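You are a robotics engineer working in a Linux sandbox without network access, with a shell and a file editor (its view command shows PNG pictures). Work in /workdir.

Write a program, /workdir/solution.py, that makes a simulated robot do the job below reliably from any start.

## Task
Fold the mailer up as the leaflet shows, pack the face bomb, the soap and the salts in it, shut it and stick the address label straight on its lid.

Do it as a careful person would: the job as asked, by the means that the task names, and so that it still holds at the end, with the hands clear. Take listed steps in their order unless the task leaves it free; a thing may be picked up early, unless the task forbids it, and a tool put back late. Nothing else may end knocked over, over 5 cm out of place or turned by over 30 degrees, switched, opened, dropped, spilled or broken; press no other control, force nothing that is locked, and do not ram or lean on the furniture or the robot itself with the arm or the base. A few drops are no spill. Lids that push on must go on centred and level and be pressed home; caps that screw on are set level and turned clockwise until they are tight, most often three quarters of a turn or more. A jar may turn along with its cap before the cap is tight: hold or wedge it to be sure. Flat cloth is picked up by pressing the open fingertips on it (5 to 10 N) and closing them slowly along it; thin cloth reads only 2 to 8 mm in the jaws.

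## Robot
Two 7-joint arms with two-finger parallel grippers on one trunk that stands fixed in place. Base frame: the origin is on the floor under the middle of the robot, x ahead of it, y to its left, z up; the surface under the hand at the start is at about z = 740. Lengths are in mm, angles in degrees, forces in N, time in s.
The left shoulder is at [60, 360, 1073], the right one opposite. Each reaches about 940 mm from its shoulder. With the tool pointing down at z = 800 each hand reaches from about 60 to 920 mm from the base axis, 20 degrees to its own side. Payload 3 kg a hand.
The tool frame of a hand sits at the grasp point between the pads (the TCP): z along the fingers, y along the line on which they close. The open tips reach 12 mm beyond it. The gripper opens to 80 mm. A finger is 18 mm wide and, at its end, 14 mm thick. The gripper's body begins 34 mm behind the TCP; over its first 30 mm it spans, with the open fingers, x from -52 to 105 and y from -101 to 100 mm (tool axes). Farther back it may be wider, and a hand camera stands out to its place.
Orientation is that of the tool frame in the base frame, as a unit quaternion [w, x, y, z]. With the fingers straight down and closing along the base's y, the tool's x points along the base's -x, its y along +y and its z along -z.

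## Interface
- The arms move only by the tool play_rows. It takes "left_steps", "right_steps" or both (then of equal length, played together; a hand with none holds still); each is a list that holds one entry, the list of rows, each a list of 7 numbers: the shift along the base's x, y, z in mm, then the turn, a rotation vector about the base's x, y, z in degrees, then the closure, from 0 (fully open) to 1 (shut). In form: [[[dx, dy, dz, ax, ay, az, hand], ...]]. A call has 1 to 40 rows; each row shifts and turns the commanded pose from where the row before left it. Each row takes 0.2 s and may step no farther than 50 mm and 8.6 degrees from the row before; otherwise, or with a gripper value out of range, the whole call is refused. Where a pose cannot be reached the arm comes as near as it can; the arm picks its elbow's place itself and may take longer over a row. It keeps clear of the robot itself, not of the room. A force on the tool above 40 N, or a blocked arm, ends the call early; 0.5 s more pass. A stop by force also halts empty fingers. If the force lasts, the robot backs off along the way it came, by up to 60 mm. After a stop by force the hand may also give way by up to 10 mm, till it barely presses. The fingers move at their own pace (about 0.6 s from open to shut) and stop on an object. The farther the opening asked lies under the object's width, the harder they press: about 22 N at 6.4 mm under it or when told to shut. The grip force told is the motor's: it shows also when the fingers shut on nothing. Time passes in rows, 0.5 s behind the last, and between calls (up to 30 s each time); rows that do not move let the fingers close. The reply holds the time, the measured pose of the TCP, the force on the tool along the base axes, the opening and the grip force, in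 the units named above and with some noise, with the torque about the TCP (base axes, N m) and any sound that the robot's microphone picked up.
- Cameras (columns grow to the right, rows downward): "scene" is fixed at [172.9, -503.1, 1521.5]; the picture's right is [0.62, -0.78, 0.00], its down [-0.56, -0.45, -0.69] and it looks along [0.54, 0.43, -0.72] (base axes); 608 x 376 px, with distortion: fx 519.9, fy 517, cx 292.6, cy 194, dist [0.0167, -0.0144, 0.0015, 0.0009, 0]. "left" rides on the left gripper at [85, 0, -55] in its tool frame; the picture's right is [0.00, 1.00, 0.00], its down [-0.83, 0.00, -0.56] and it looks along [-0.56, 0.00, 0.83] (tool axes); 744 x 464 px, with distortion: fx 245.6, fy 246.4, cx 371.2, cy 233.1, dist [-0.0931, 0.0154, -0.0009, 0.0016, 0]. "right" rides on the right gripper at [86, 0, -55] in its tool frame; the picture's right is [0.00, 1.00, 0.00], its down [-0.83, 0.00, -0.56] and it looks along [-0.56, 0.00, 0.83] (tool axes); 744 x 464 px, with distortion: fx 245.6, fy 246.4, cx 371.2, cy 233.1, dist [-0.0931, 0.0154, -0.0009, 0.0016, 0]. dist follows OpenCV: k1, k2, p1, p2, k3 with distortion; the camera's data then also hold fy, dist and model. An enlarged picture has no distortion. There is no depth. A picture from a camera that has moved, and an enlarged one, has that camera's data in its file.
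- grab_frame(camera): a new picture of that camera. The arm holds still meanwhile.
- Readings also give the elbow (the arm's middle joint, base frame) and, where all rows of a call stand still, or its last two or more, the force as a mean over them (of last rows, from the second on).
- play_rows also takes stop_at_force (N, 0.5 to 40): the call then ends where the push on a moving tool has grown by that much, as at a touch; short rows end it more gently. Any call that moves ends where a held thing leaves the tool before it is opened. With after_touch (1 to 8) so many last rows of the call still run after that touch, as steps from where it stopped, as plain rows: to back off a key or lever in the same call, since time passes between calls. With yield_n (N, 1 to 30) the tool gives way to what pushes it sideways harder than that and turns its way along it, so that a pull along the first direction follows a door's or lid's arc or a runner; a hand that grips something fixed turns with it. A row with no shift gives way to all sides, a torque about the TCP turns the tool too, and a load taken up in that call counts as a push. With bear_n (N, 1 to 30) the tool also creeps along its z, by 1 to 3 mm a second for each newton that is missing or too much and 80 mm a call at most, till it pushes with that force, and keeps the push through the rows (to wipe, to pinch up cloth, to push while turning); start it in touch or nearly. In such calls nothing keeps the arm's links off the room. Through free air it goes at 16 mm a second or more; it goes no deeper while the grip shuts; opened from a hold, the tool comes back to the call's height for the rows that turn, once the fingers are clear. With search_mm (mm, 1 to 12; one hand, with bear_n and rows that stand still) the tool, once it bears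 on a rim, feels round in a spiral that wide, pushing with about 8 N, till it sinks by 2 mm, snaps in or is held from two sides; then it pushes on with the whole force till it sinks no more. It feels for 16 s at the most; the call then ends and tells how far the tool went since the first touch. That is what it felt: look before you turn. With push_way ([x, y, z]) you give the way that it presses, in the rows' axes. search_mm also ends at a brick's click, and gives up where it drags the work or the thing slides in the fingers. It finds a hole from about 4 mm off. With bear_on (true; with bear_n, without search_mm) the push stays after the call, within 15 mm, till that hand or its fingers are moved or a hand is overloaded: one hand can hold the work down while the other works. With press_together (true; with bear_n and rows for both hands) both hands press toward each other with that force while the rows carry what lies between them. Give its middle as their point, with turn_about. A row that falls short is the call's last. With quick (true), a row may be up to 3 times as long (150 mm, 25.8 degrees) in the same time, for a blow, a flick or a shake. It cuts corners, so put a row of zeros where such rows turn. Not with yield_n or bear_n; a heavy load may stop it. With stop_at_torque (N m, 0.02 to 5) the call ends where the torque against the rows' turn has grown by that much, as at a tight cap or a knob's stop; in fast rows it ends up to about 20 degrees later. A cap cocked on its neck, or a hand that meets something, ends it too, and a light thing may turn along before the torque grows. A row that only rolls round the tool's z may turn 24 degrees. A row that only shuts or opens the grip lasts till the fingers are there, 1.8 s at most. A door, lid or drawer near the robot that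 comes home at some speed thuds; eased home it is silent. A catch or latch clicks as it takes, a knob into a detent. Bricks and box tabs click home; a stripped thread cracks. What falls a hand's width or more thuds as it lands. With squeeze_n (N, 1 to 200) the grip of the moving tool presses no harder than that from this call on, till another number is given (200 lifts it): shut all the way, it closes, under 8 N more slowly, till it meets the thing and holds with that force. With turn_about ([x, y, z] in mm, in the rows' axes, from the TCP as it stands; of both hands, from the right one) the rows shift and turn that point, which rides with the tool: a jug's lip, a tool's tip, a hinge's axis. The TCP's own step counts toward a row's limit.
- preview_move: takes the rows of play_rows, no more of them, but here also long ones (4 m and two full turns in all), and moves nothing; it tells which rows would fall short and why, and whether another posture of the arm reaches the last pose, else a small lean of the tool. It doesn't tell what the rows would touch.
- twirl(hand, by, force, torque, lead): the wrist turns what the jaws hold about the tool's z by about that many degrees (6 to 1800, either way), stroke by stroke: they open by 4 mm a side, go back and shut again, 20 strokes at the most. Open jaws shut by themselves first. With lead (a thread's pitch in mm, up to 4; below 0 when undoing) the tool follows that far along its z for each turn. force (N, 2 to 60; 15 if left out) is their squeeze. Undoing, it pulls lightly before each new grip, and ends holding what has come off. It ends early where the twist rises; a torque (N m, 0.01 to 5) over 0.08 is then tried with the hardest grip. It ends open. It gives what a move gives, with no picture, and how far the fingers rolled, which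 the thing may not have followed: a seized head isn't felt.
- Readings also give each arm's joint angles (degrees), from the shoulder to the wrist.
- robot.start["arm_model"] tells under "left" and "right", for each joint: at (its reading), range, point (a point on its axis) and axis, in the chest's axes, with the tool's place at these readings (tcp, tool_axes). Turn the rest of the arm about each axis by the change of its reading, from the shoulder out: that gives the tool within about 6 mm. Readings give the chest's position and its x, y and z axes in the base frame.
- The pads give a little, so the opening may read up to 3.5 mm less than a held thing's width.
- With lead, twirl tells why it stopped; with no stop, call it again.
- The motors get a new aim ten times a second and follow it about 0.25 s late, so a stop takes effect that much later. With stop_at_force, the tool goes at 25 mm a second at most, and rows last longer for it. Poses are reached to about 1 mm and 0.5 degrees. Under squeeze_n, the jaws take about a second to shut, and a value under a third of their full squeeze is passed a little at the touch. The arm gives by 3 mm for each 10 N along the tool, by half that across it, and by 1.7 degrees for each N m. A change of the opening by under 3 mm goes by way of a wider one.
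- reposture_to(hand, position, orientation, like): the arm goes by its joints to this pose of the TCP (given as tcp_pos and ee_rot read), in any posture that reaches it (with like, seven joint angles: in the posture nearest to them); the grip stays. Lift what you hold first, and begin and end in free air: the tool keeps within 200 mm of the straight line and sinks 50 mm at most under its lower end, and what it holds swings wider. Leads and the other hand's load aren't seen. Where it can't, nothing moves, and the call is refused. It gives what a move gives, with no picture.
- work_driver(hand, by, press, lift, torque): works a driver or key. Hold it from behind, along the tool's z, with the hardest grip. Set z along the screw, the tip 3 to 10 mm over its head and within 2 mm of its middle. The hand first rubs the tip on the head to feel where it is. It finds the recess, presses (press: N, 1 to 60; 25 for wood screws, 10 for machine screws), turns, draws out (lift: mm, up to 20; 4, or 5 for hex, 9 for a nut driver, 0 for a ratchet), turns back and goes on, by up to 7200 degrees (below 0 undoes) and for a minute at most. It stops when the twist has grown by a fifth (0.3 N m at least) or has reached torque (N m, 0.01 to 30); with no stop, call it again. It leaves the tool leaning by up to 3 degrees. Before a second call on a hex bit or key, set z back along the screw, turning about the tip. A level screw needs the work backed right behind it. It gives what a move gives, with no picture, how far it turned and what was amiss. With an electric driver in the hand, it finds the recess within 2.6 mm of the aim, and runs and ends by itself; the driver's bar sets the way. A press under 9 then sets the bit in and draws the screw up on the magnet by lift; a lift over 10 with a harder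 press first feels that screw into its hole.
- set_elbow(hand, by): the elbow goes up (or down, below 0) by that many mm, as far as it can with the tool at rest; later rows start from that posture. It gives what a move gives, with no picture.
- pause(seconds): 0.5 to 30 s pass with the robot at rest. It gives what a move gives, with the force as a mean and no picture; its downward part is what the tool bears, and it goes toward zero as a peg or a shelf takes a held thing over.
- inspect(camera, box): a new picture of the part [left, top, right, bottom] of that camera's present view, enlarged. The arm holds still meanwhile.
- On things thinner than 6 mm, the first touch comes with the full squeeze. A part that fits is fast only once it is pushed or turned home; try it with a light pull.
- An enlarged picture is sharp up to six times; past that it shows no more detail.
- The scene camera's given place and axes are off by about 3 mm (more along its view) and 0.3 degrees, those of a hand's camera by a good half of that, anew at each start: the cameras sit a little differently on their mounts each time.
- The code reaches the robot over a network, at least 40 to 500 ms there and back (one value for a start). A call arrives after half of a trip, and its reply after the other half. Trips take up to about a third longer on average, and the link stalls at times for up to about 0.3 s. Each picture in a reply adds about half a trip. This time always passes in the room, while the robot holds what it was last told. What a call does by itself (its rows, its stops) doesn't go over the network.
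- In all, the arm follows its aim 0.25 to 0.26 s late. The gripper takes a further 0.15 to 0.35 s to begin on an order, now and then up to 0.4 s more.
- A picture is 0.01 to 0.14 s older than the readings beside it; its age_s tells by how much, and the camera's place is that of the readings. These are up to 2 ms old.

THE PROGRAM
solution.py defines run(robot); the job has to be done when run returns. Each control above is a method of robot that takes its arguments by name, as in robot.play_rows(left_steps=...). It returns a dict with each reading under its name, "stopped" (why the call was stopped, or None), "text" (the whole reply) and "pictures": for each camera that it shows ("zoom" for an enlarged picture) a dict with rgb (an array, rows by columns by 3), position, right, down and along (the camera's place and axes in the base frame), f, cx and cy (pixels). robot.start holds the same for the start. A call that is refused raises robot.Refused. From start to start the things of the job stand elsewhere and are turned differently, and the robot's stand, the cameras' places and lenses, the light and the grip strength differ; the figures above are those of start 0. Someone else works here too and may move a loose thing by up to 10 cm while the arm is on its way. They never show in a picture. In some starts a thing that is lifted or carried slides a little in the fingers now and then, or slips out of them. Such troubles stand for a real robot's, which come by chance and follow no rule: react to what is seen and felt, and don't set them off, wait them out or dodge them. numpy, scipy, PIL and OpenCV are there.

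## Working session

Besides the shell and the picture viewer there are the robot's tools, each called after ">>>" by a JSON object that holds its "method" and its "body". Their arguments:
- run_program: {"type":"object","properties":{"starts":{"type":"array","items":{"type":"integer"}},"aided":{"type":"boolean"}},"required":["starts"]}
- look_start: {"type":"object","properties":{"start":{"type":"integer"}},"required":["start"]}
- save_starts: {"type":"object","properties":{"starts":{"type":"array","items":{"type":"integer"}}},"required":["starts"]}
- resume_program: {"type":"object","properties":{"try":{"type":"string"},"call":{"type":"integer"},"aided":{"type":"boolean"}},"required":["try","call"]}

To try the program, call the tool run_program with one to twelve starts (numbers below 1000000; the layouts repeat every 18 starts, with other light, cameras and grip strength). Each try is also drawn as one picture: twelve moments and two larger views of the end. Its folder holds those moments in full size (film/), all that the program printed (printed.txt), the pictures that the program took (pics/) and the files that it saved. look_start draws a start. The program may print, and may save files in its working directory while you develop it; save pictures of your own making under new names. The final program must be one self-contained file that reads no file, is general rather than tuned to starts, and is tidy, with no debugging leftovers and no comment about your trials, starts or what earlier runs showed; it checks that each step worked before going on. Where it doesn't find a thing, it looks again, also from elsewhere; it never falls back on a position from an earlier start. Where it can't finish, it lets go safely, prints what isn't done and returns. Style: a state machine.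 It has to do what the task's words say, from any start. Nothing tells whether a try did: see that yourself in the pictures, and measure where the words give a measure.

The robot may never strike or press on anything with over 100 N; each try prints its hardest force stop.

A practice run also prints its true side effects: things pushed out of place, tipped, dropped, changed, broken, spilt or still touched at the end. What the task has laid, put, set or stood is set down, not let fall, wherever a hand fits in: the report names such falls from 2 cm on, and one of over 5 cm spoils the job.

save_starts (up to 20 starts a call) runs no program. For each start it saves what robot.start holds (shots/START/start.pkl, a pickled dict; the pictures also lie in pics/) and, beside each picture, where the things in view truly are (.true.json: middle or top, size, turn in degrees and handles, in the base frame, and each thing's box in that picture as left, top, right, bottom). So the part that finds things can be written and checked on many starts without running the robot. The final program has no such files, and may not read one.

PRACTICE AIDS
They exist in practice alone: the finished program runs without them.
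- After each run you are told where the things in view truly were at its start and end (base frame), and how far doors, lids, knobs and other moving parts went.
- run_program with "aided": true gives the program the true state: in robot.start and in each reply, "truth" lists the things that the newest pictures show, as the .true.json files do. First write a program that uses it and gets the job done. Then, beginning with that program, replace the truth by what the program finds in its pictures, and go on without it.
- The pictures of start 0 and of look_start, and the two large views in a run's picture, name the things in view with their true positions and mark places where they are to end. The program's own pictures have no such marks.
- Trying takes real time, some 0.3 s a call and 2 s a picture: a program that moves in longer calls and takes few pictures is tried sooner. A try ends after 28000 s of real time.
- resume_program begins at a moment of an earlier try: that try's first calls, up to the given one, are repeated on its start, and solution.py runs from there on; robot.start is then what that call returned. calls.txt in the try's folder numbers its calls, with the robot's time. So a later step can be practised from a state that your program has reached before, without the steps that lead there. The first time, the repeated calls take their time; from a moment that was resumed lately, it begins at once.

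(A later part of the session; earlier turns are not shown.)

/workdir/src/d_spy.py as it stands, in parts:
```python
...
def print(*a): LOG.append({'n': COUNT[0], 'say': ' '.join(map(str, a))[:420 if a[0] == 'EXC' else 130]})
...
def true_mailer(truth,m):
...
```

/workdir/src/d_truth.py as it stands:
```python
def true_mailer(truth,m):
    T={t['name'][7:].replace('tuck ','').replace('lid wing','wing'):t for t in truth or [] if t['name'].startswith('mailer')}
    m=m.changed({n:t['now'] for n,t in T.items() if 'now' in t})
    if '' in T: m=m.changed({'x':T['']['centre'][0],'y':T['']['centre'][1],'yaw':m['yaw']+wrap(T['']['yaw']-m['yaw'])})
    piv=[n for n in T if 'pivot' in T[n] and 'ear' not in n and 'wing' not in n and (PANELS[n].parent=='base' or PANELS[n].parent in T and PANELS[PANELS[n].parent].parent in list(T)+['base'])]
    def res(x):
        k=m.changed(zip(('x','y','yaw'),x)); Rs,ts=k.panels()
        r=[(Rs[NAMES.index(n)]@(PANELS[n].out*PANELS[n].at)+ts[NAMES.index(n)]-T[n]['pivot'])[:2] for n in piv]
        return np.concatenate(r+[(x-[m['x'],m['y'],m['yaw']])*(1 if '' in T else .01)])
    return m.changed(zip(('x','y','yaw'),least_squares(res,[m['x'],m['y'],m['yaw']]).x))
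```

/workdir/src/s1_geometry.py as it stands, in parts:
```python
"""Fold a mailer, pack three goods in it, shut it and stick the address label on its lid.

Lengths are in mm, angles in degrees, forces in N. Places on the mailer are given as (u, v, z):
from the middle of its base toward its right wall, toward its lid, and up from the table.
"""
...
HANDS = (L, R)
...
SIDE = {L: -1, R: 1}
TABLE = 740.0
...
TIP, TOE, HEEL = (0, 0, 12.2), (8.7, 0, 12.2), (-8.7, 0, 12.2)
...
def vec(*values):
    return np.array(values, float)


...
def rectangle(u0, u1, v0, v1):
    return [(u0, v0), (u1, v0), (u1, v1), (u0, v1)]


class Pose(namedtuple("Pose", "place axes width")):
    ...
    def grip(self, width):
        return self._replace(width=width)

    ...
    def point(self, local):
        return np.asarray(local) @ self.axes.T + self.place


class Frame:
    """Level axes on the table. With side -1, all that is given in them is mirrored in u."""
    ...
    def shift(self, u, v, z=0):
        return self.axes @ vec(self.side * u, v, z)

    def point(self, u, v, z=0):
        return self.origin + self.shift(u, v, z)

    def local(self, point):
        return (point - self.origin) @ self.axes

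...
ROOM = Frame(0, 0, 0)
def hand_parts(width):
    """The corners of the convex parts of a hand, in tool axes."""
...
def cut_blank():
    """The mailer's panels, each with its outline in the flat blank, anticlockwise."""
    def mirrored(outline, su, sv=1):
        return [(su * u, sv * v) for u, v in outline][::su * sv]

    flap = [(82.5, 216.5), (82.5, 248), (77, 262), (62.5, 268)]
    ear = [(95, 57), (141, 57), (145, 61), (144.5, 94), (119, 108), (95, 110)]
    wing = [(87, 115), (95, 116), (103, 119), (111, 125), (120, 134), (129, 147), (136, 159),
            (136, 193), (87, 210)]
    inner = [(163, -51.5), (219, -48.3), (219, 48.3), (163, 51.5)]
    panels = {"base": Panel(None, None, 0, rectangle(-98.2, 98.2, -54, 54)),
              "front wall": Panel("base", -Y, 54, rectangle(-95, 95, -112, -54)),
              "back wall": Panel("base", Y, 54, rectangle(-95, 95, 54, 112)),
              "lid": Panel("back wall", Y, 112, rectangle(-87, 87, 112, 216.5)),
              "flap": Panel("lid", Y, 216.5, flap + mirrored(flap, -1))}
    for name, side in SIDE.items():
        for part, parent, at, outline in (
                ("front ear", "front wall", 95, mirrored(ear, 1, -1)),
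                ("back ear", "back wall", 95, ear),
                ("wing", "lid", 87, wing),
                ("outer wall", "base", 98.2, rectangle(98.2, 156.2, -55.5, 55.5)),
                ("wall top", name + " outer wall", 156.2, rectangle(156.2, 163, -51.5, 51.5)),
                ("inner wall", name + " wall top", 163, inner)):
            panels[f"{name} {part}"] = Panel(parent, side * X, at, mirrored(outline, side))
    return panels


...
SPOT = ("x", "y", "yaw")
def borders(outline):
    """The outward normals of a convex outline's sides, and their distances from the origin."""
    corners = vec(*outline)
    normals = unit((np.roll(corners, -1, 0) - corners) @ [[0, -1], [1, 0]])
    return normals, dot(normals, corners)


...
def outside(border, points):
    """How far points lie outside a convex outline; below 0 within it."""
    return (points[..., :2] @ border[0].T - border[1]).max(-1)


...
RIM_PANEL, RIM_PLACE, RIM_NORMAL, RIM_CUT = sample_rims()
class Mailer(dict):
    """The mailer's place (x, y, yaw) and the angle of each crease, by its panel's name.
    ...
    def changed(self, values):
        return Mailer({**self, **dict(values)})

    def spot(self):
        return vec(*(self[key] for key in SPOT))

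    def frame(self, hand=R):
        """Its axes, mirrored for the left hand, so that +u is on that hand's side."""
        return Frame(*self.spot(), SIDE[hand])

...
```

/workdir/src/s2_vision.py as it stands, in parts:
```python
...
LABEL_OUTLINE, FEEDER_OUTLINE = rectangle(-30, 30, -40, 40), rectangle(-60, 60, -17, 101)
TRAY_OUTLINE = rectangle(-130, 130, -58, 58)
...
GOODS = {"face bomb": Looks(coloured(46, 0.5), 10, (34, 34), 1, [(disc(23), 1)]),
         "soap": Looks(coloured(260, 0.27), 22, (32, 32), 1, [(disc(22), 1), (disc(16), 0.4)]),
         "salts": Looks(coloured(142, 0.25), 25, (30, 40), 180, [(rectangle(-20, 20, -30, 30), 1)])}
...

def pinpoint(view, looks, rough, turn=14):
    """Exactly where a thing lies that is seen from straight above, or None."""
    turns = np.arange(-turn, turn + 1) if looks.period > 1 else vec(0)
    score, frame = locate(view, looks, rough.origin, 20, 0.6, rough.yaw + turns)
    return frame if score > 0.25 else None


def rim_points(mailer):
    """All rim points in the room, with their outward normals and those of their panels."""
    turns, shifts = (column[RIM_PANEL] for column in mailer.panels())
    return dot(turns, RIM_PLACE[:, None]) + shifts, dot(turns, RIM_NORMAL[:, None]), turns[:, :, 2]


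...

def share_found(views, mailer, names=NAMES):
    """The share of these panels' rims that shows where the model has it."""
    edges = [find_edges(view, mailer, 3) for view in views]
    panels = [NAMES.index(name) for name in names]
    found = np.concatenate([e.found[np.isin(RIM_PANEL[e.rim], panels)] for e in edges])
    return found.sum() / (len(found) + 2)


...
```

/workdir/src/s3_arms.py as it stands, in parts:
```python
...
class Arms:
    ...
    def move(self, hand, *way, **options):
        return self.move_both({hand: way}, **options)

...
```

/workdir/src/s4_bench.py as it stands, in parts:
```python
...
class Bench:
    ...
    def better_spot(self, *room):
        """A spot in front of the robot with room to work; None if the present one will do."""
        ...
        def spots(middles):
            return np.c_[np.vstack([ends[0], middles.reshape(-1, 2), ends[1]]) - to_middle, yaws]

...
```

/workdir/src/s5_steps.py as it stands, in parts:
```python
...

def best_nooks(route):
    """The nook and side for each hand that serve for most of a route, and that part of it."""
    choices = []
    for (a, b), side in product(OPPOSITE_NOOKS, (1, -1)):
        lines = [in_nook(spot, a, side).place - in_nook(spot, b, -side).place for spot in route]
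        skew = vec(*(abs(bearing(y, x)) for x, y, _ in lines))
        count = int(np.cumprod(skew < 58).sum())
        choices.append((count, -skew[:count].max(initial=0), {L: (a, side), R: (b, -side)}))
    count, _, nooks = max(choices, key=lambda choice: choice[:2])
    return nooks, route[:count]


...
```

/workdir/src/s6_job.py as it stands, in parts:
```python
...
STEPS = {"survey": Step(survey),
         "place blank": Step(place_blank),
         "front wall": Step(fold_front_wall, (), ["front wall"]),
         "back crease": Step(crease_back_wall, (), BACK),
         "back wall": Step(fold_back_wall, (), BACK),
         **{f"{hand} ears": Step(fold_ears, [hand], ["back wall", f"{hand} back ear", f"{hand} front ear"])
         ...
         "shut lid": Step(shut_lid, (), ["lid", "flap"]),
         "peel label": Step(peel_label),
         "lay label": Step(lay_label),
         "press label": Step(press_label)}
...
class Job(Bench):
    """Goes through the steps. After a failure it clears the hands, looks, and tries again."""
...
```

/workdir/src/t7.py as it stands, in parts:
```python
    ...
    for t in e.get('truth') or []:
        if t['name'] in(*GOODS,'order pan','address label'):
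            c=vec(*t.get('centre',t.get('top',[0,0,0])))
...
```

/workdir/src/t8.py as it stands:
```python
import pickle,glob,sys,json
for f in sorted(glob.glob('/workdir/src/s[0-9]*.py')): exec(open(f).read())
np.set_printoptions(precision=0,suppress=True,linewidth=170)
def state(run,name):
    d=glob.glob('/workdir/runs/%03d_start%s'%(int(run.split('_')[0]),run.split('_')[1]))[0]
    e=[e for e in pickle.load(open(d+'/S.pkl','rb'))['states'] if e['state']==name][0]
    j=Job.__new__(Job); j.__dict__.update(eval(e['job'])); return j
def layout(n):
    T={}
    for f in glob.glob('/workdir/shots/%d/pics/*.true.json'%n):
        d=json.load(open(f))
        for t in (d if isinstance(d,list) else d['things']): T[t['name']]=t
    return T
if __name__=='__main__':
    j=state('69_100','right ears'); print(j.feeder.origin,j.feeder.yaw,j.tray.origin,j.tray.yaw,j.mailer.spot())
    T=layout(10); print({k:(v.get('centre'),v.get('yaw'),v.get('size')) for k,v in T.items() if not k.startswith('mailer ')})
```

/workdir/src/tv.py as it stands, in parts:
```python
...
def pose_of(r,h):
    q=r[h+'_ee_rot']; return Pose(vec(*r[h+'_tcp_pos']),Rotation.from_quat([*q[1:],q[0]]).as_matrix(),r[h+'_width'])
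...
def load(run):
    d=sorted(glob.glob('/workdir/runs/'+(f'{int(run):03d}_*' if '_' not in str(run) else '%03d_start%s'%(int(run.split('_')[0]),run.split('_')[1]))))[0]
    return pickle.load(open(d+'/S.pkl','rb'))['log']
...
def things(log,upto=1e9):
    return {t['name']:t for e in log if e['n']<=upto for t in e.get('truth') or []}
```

```bash
cd /workdir/src; cat > clr.py <<'E'
"""dry run over layouts: clearance of hands and mailer to feeder and tray"""
from t8 import *
import t8
G=t8.__dict__
def dense(pose):
    out=[]
    for P in hand_parts(pose.width):
        i,j=np.triu_indices(len(P),1); out+=[P[i]*t+P[j]*(1-t) for t in np.linspace(0,1,9)]
    return pose.point(np.vstack(out))
def gap(thing,outline,top,pts):
    q=thing.local(pts); return np.maximum(outside(borders(outline),q),q[:,2]-top).min()
def run(n,until=None,jit=0):
    T=layout(n); st=['']; W={}; info=[]
    lab=T['address label']; feeder=Frame(*lab['centre'][:2],lab['yaw']); pan=T['order pan']; tray=Frame(*pan['centre'][:2],pan['yaw']+90)
    def note(what,pts):
        for k,v in(('fd',gap(feeder,FEEDER_OUTLINE,75,pts)),('lb',max(gap(feeder,LABEL_OUTLINE,76,pts[pts[:,2]>TABLE+60]) if pts[:,2].max()>TABLE+60 else 99,-9)),('tr',min(gap(tray,TRAY_OUTLINE,11,pts),gap(tray,rectangle(-115,115,-23,23),28,pts))),('far',865-(pts[:,0]-0.25*(pts[:,2]-TABLE)).max())):
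            key=(st[0],what+'/'+k); W[key]=min(W.get(key,99),v)
    class A(Arms):
        def __init__(s): s.aim={h:ROOM(520,-200*SIDE[h],300,180) for h in HANDS}; s.robot=None
        clicks=property(lambda s:1,lambda s,v:None)
        def pose(s,h): return s.aim[h].grip(30 if st[0] in GOODS else 3)
        def force(s,h):
            if st[0] in('left wall','right wall'): return job.mailer.frame(h).shift(4,0,5)
            return job.mailer.frame().shift(0,{'front wall':-7.5,'front crease':-7.5,'back crease':4.5}.get(st[0],0))
        def view(s,c): return type('V',(),{'onto':lambda *a:0})()
        def pause(s,t): pass
        def park(s,poses): s.move_both({h:[p] for h,p in poses.items()})
        def press(s,h,p,*a,**k): s.move(h,p)
        def move_both(s,ways,speed=240,spin=42,**k):
            rows={h:s.rows(h,[w for w in way if isinstance(w,Pose)],100,42) for h,way in ways.items()}
            for h,r in rows.items():
                for p in r:
                    if p.place[2]<TABLE+170 and not(st[0]=='peel label' or st[0] in GOODS and h==L): note(h[0].upper(),dense(p))
            s.aim.update({h:r[-1] for h,r in rows.items()}); return True
    old=G['Arms']; G['Arms']=lambda r:A(); job=Job(None); G['Arms']=old; G['pinpoint']=lambda v,l,r,*a:r; G['share_found']=lambda *a:1
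    def measure(*a,**k):
        note('M',rim_points(job.mailer)[0]); s=tuple(job.mailer.spot().round().astype(int).tolist())
        if s not in info: info.append(s)
    job.measure=measure; job.check_things=lambda *a:None
    m=T['mailer']; job.mailer=Mailer(x=m['centre'][0],y=m['centre'][1],yaw=m['yaw']); job.feeder=feeder; job.tray=tray
    job.goods={g:Frame(*T[g]['centre'][:2],T[g]['yaw']) for g in GOODS}
    if jit:
        r=np.random.default_rng(jit+n); job.feeder,job.tray=(Frame(*(vec(*f.origin[:2],f.yaw)+r.normal(0,(2.5,2.5,s)))) for f,s in((feeder,2),(tray,1)))
    def sweep(spots):
        for a,b in zip(spots,spots[1:]):
            for s in np.linspace(a,b,4): note('M',rim_points(job.mailer.changed(zip(SPOT,s)))[0])
    route=job.route
    def r2(*a):
        s=route(*a)
        if st[0]!='place blank': sweep(s)
        return s
    job.route=r2
    bn=G.setdefault('bn0',G['best_nooks'])
    def b2(*a):
        x=bn(*a); sweep(x[1]); return x
    G['best_nooks']=b2
    st[0]='start'; measure()
    for s in list(STEPS)[1:]:
        st[0]=s
        try: STEPS[s].action(job,*STEPS[s].arguments)
        except Exception as e:
            if s!='lay label': info.append('ERR %s %r'%(s,e))
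        if s==until: break
    return '%d %s\n    %s'%(n,' '.join(map(str,info)).replace(', ',','),'; '.join('%s %s=%.0f'%(*k,v) for k,v in W.items() if v<LIM))
LIM=9
if __name__=='__main__':
    from multiprocessing import Pool
    from functools import partial
    a=sys.argv[1:]; until=next((x[1:] for x in a if x[0]=='='),None); jit=next((int(x[1:]) for x in a if x[0]=='j'),0)
    print('\n'.join(Pool().map(partial(run,until=until,jit=jit),[int(x) for x in a if x.isdigit()] or range(18))))
E
nproc; time OMP_NUM_THREADS=1 python3 clr.py | grep -v DEV
```

```text
2multiprocessing.pool.RemoteTraceback: 
"""
Traceback (most recent call last):
  File "/workdir/src/clr.py", line 14, in run
    lab=T['address label']; feeder=Frame(*lab['centre'][:2],lab['yaw']); pan=T['order pan']; tray=Frame(*pan['centre'][:2],pan['yaw']+90)
                                                                             ~^^^^^^^^^^^^^
KeyError: 'order pan'
"""

The above exception was the direct cause of the following exception:

Traceback (most recent call last):
  File "/workdir/src/clr.py", line 70, in <module>
    print('\n'.join(Pool().map(partial(run,until=until,jit=jit),[int(x) for x in a if x.isdigit()] or range(18))))
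                    ~~~~~~~~~~^^^^^^^^^^^^^^^^^^^^^^^^^^^^^^^^^^^^^^^^^^^^^^^^^^^^^^^^^^^^^^^^^^^^^^^^^^^^^^^^^^
KeyError: 'order pan'

real	0m10.371s
user	0m16.927s
sys	0m0.105s
```

```bash
cd /workdir/src; ls ../shots | tr '\n' ' '; python3 - <<'E'
from t8 import *
for n in range(18):
    T={}
    for k in (n,n+18,n+36): T.update(layout(k))
    print(n,' '.join('%s(%d,%d,%d)'%(k[:4],*T[k]['centre'][:2],T[k]['yaw']) if k in T else k+'?' for k in('mailer','address label','order pan','face bomb','soap','salts')))
E
```

```text
0 1 10 11 12 13 14 15 16 17 2 3 4 5 6 7 8 9 0 mail(547,-43,-97) addr(653,-374,-83) order pan? face(840,215,36) soap(755,209,94) salt(670,203,94)
1 mail(658,89,139) addr(618,-216,-73) orde(617,403,-96) face(532,411,-154) soap(617,403,-96) salt(701,394,-96)
2 mail(587,-70,-89) addr(622,-423,-57) order pan? face(751,298,121) soap(749,213,179) salt(747,128,179)
3 mail(588,-59,-57) addr(654,-380,-117) orde(586,345,157) face(619,423,99) soap(586,345,157) salt(552,267,157)
4 mail(578,-73,-105) addr(679,-375,-57) orde(781,278,92) face(866,281,34) soap(781,278,92) salt(696,275,92)
5 mail(599,-133,-102) addr(693,-411,-75) orde(667,227,101) face(751,243,43) soap(667,227,101) salt(584,211,101)
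6 mail(495,-125,-81) addr(633,-490,-119) orde(516,202,-89) face(431,201,-147) soap(516,202,-90) salt(601,203,-89)
7 mail(611,-170,-7) addr(517,-415,-63) orde(564,238,79) face(647,221,21) soap(564,238,79) salt(481,254,79)
8 mail(567,38,-93) addr(574,-268,-117) orde(490,389,-147) face(444,461,155) soap(490,389,-147) salt(536,318,-147)
9 mail(499,41,-56) addr(594,-341,-125) order pan? face(522,294,-40) soap(496,374,18) salt(470,455,18)
10 mail(537,-73,-106) addr(576,-341,-57) orde(631,293,98) face(715,305,40) soap(631,293,98) salt(547,281,98)
11 mail(700,146,109) addr(626,-299,-86) orde(498,439,-168) face(480,522,134) soap(498,439,-168) salt(516,356,-168)
12 mail(636,-55,-176) addr(655,-390,-110) orde(547,247,-172) face(535,331,130) soap(547,247,-172) salt(560,163,-172)
13 mail(521,-144,-61) addr(539,-499,-55) orde(503,248,-17) face(479,166,-75) soap(503,248,-17) salt(527,329,-17)
14 mail(690,-65,91) addr(636,-426,-115) orde(594,296,29) face(635,222,-29) soap(594,296,29) salt(553,371,29)
15 mail(611,29,151) addr(565,-329,-121) orde(507,329,-105) face(425,352,-163) soap(507,329,-105) salt(589,307,-105)
16 mail(684,9,92) addr(626,-350,-111) order pan? face(809,278,23) soap(725,290,81) salt(641,303,81)
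17 mail(548,-18,-97) addr(600,-459,-70) orde(556,278,-81) face(472,265,-139) soap(556,278,-81) salt(640,292,-81)
```

```bash
cd /workdir/src; sed -i "s/pan=T\['order pan'\]/pan=T['soap']/" clr.py; time OMP_NUM_THREADS=1 python3 clr.py | grep -v DEV
```

```text
0 (547,-43,-97) (545,-86,-97) (543,-57,-95)
    start M/tr=6; place blank M/tr=6; place blank R/fd=8
1 (658,89,139) (590,145,194) (543,74,272) (524,-50,261) (530,13,265) (545,0,268)
    start M/fd=3; place blank M/fd=3; place blank R/fd=-22; place blank R/lb=7; back crease R/far=8; right ears M/fd=5; right ears R/fd=-8; right ears R/lb=-9; left ears M/fd=5; shut lid R/fd=-4
2 (587,-70,-89) (545,-125,-100) (516,6,-92)
    place blank R/fd=8
3 (588,-59,-57) (545,-33,-94)
    back wall L/tr=9; left ears L/tr=1
4 (578,-73,-105) (545,-20,-93)
    
5 (599,-133,-102) (546,-95,-98)
    start M/far=-8; place blank M/far=-8; place blank R/fd=8; place blank R/lb=9; back crease R/fd=8; back wall L/tr=9
6 (495,-125,-81) (545,-96,-98)
    back wall L/tr=9; left ears L/tr=6
7 (611,-170,-7) (544,-61,-96) (500,-50,-104)
    place blank R/fd=1; back wall L/tr=9; left ears L/tr=-0; right wall R/fd=-3; right wall R/lb=3
8 (567,38,-93) (535,-4,-97) (521,-102,-106) (545,-8,-92)
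    start M/tr=2; place blank M/fd=6; place blank M/tr=2; place blank R/fd=8; place blank R/lb=6; back wall L/tr=9; right ears M/lb=-3; right ears R/fd=-19; right ears R/lb=-9; left ears M/lb=-3; right wall R/fd=2; right wall R/lb=-1
9 (499,41,-56) (545,0,-92)
    start M/tr=4; place blank M/tr=4; place blank L/tr=6; back wall L/tr=9; right ears R/lb=1; left ears L/tr=3; right wall R/lb=4
10 (537,-73,-106) (545,-22,-93) (516,-123,-109)
    start M/fd=7; place blank M/fd=7; place blank R/fd=7; place blank R/lb=7; back wall L/tr=9; right ears R/fd=-15; right ears R/lb=-9; right wall R/fd=-3; right wall R/lb=3
11 (700,146,109) (627,92,192) (545,0,268) (545,69,273)
    start M/tr=4; place blank M/tr=-1; place blank M/far=-31; place blank R/fd=8; right wall R/fd=8; right wall R/lb=2
12 (636,-55,-176) (528,-128,-93) (519,-128,-96) (546,-103,-98)
    start M/fd=5; start M/far=8; place blank M/fd=5; place blank M/far=8; place blank L/far=-2; place blank R/fd=-16; place blank R/lb=-5; back wall L/tr=9; right ears R/lb=8; left ears L/tr=-0
13 (521,-144,-61) (545,-125,-100) (574,-94,-94)
    right ears R/fd=-0; right wall R/fd=4; right wall R/lb=8
14 (690,-65,91) (605,-66,192) (550,-117,261) (554,-105,263)
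    place blank M/far=3; place blank R/fd=-9; place blank R/lb=-3
15 (611,29,151) (578,32,194) (545,0,268) (531,14,264)
    place blank R/fd=-8; place blank R/lb=6; back wall L/tr=9; right ears R/lb=4; left ears L/tr=5; right wall R/fd=-0; right wall R/lb=1
16 (684,9,92) (599,35,193) (545,0,268)
    start M/tr=2; place blank M/tr=2; place blank R/fd=8
17 (548,-18,-97) (545,-27,-94)
    back wall L/tr=9
real	0m16.918s
user	0m31.476s
sys	0m0.093s
```

```bash
cd /workdir/src; python3 - <<'E'
from tv import *
for r,a,b in(('69_103',20,25),('69_101',20,23)):
  m=None
  for e in load(r):
    if a<=e['n']<=b and e.get('truth'):
        m=true_mailer(e['truth'],m or Mailer(e['mailer'])); T=things([e]); 
        t=T.get('soap') or T.get('salts'); tr=Frame(*t['centre'][:2],t['yaw']+90)
        if 'soap' not in T: tr=Frame(498,439,-78)
        q=tr.local(rim_points(m)[0]); g=outside(borders(TRAY_OUTLINE),q)
        print(e['n'],m.spot(),g.min().round(1),q[g.argmin()],RIM_PLACE[g.argmin()],t['centre'])
import t8
j=t8.state('69_103','place blank'); print(j.tray.origin,j.tray.yaw,[g.origin for g in j.goods.values()]); print(j.route(j.better_spot()))
for s in '100','101','102':
  j=t8.state('69_'+s,'place blank'); print(j.tray.origin,j.tray.yaw,j.feeder.origin,j.feeder.yaw)
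E
```

```text
20 [ 521.  -144.   298.7] 53.3 [-183.3  -10.5    1.5] [-217.    48.4    0. ] [503.0, 248.0, 754.0]
21 [ 523.4 -138.   289.2] 29.1 [-159.1  -40.4    1.5] [-219.    46.3    0. ] [503.0, 248.0, 754.0]
22 [ 521.2 -127.4  284.2] 12.4 [-142.4  -53.4    1.5] [-219.    46.3    0. ] [503.0, 248.0, 754.0]
23 [ 520.4 -109.4  277.9] 1.7 [-131.7  -58.1    1.7] [-219.    38.2    0. ] [506.0, 255.0, 754.0]
24 [ 520.2 -103.2  275.9] 2.8 [-132.8  -58.2    1.5] [-219.    38.2    0. ] [509.0, 261.0, 754.0]
25 [ 521.4 -103.4  276. ] 2.8 [-132.8  -58.9    1.5] [-219.    38.2    0. ] [509.0, 261.0, 754.0]
20 [700.4 146.6 108.5] 6.6 [117.9  64.6   1.5] [217.   48.4   0. ] [498.0, 439.0, 754.0]
21 [703.3 122.8 117.6] 13.1 [142.   71.1   1.5] [219.   10.1   0. ] [496.0, 438.0, 754.0]
22 [699.9 118.2 124.7] 13.4 [143.4  71.3   1.6] [219.  -22.1   0. ] [496.0, 438.0, 754.0]
23 [689.7 120.1 132.2] 7.7 [137.7  55.6   1.6] [219.  -46.3   0. ] [496.0, 438.0, 754.0]
[503. 245. 740.] 73.45410550492043 [array([478., 163., 740.]), array([503., 245., 740.]), array([527., 327., 740.])]
[[ 521. -144.  298.]
 [ 523. -143.  294.]
 [ 525. -142.  289.]
 [ 528. -140.  284.]
 [ 531. -139.  279.]
 [ 536. -138.  274.]
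 [ 541. -137.  269.]
 [ 546. -136.  264.]
 [ 545. -126.  260.]]
[628. 293. 740.] -171.55573647356175 [ 572. -340.  740.] 300.0
[498. 439. 740.] -77.74174543317746 [ 622. -301.  740.] 276.0
[547. 245. 740.] -81.81690790236601 [ 651. -390.  740.] 252.0
```

```bash
cd /workdir/src; python3 - <<'E'
from tv import *
for r in('69_100','69_101','69_102','69_103','66_14'):
  s={L:'',R:''}
  for e in load(r):
    if 'left_tcp_pos' in e and 'place_blank' in dict(e['where']):
        for h in HANDS:
            z=pose_of(e,h).point(HEEL)[2]-TABLE; F=e[h+'_force'][2]
            s[h]+=('%.1f'%z+('(%.0f)'%F if F>1.8 else '')+' ') if z<3.9 else '|' if not s[h].endswith('|') else ''
            if e['stopped']: s[h]+='STOP '
  print(r,'L',s[L]); print('   R',s[R])
E
```

```text
69_100 L |2.3 1.3 1.6 |0.9 0.7 |0.8 1.1 |
   R |0.8 3.1 3.2(3) |3.2 3.1(3) |1.9 0.8 |
69_101 L |3.8 2.8 2.9 3.2(2) 3.1(7) 2.9(6) 3.0(8) 3.1(7) 3.2(10) 3.0(8) |1.5 3.6 3.0 3.2(3) 3.0(6) 3.1(5) 3.0(8) 2.9(7) 2.9(5) 3.2(9) 2.9(11) |0.1(2) 1.8 |
   R |2.0 2.6 1.8 1.1 2.0 0.6 3.0 2.6 2.6 |1.5 1.1 1.4 2.9(3) 3.1(4) 3.1(5) 3.0(4) 2.7(8) 2.9(8) 2.9(8) 3.1(10) |1.7 2.6 |
69_102 L |1.9 1.2 2.1 1.7 1.4 3.3 3.0(6) |1.8 1.6 |
   R |1.2 1.1 0.7 3.9 3.2 3.4(4) 2.9(5) |2.3 0.8 |
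69_103 L |1.0 3.2 3.3 3.0(3) 3.4 |2.0 2.8(3) 3.1(3) 3.1(3) |0.2 1.2 1.4 |
   R |1.3 3.1 1.5 2.5 1.1 |2.7 2.6 2.0 1.8 |1.3 0.9 1.0 |
66_14 L |0.8 2.2 2.4 2.2 1.1 1.6 1.5 2.1 1.4 1.8 0.8 |1.2 2.1 1.6 1.8 1.3 2.8 3.4 |1.5 1.2 |
   R |2.8 0.8 2.4 1.6 2.3 1.9 1.6 1.5 2.7 3.2(2) 3.0(4) |2.6 3.1(3) 2.9(6) 3.0(6) 3.1(6) 2.9(8) 2.8(9) |1.7 1.3 |
```

```bash
cd /workdir/src; cat > t9.py <<'E'
from tv import *
import sys
for r in sys.argv[1:]:
  m=None; print(r)
  for e in load(r):
    if 'left_tcp_pos' in e and 'place_blank' in dict(e['where']) and e.get('truth'):
        m=true_mailer(e['truth'],m or Mailer(e['mailer'])); f=m.frame(); s=''
        for h in HANDS:
            p=f.local(pose_of(e,h).point(HEEL)); s+=' %s(%.0f,%.0f,%.1f)%.0f'%(h[0],*p,e[h+'_force'][2])
        if p[2]<5: print(e['n'],'%.0f %.0f %.0f'%tuple(m.spot()),s,'STOP'*bool(e['stopped']))
E
python3 t9.py 69_101 69_103
```

```text
69_101
19 700 147 108  l(159,-66,3.8)-0 r(-97,223,4.8)-1 
20 700 147 108  l(156,-61,2.8)0 r(-92,219,2.0)0 
21 703 123 118  l(155,-59,2.9)0 r(-101,214,2.6)1 
22 700 118 125  l(158,-47,3.2)2 r(-111,211,1.8)0 
23 690 120 132  l(160,-35,3.1)7 r(-124,207,1.1)0 
24 676 119 140  l(162,-27,2.9)6 r(-135,202,2.0)0 
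25 660 112 147  l(164,-22,3.0)8 r(-145,189,0.6)-0 
26 645 100 156  l(164,-21,3.1)7 r(-149,178,3.0)0 
27 630 89 164  l(165,-19,3.2)10 r(-158,165,2.6)0 
28 618 77 170  l(166,-18,3.0)8 r(-163,155,2.6)0 
36 615 78 171  l(-154,-62,1.5)0 r(94,216,1.5)-0 
37 605 78 180  l(-153,-61,3.6)0 r(90,222,1.1)-1 
38 609 78 187  l(-135,-69,3.0)2 r(91,229,1.4)1 
39 604 77 194  l(-126,-73,3.2)3 r(85,234,2.9)3 
40 592 75 202  l(-122,-76,3.0)6 r(75,241,3.1)4 
41 582 71 210  l(-118,-79,3.1)5 r(70,243,3.1)5 
42 571 65 219  l(-115,-80,3.0)8 r(68,244,3.0)4 
43 561 57 229  l(-113,-83,2.9)7 r(66,244,2.7)8 
44 554 48 238  l(-112,-85,2.9)5 r(65,245,2.9)8 
45 547 37 248  l(-108,-88,3.2)9 r(64,244,2.9)8 
46 544 32 253  l(-107,-88,2.9)11 r(63,243,3.1)10 
53 543 32 253  l(-160,-65,6.1)0 r(162,65,4.3)-1 
54 543 32 253  l(-155,-62,0.1)2 r(154,61,1.7)0 
55 545 0 268  l(-154,-63,1.8)1 r(154,63,2.6)1 
69_103
20 521 -144 299  l(-156,62,1.0)0 r(156,-63,1.3)0 
21 523 -138 289  l(-149,73,3.2)-0 r(155,-66,3.1)-0 
22 521 -127 284  l(-129,100,3.3)0 r(156,-77,1.5)0 
23 520 -109 278  l(-107,124,3.0)3 r(157,-81,2.5)0 
24 520 -103 276  l(-106,126,3.4)2 r(156,-81,1.1)-0 
31 521 -103 276  l(-158,-67,5.1)0 r(158,66,4.9)-0 
32 521 -103 276  l(-156,-61,2.0)-1 r(157,61,2.7)0 
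33 522 -116 273  l(-142,-44,2.8)3 r(180,60,2.6)0 
34 530 -114 267  l(-145,-32,3.1)3 r(180,61,2.0)-0 
35 532 -109 265  l(-145,-31,3.1)3 r(179,61,1.8)0 
43 530 -106 265  l(-156,-61,0.2)-0 r(155,64,1.3)0 
44 546 -132 261  l(-155,-61,1.2)0 r(155,67,0.9)1 
45 545 -126 260  l(-156,-61,1.4)0 r(155,63,1.0)0 
```

```bash
cd /workdir; cat ed.py
python3 - <<'E'
from ed import *
import inspect
E
```

```text
import glob
def sub(old,new,count=1):
    hits=[f for f in glob.glob('/workdir/src/s[0-9]*.py') if old in open(f).read()]
    assert len(hits)==1 and (count==0 or open(hits[0]).read().count(old)==count),(old[:70],hits)
    s=open(hits[0]).read().replace(old,new); open(hits[0],'w').write(s)
def between(a,b,new):
    """replace from the start of a up to the start of b (or the file's end)"""
    hits=[f for f in glob.glob('/workdir/src/s[0-9]*.py') if a in open(f).read()]; assert len(hits)==1,(a,hits)
    s=open(hits[0]).read(); assert s.count(a)==1,a; i=s.index(a); j=s.index(b,i+1) if b else len(s); open(hits[0],'w').write(s[:i]+new+s[j:])
```

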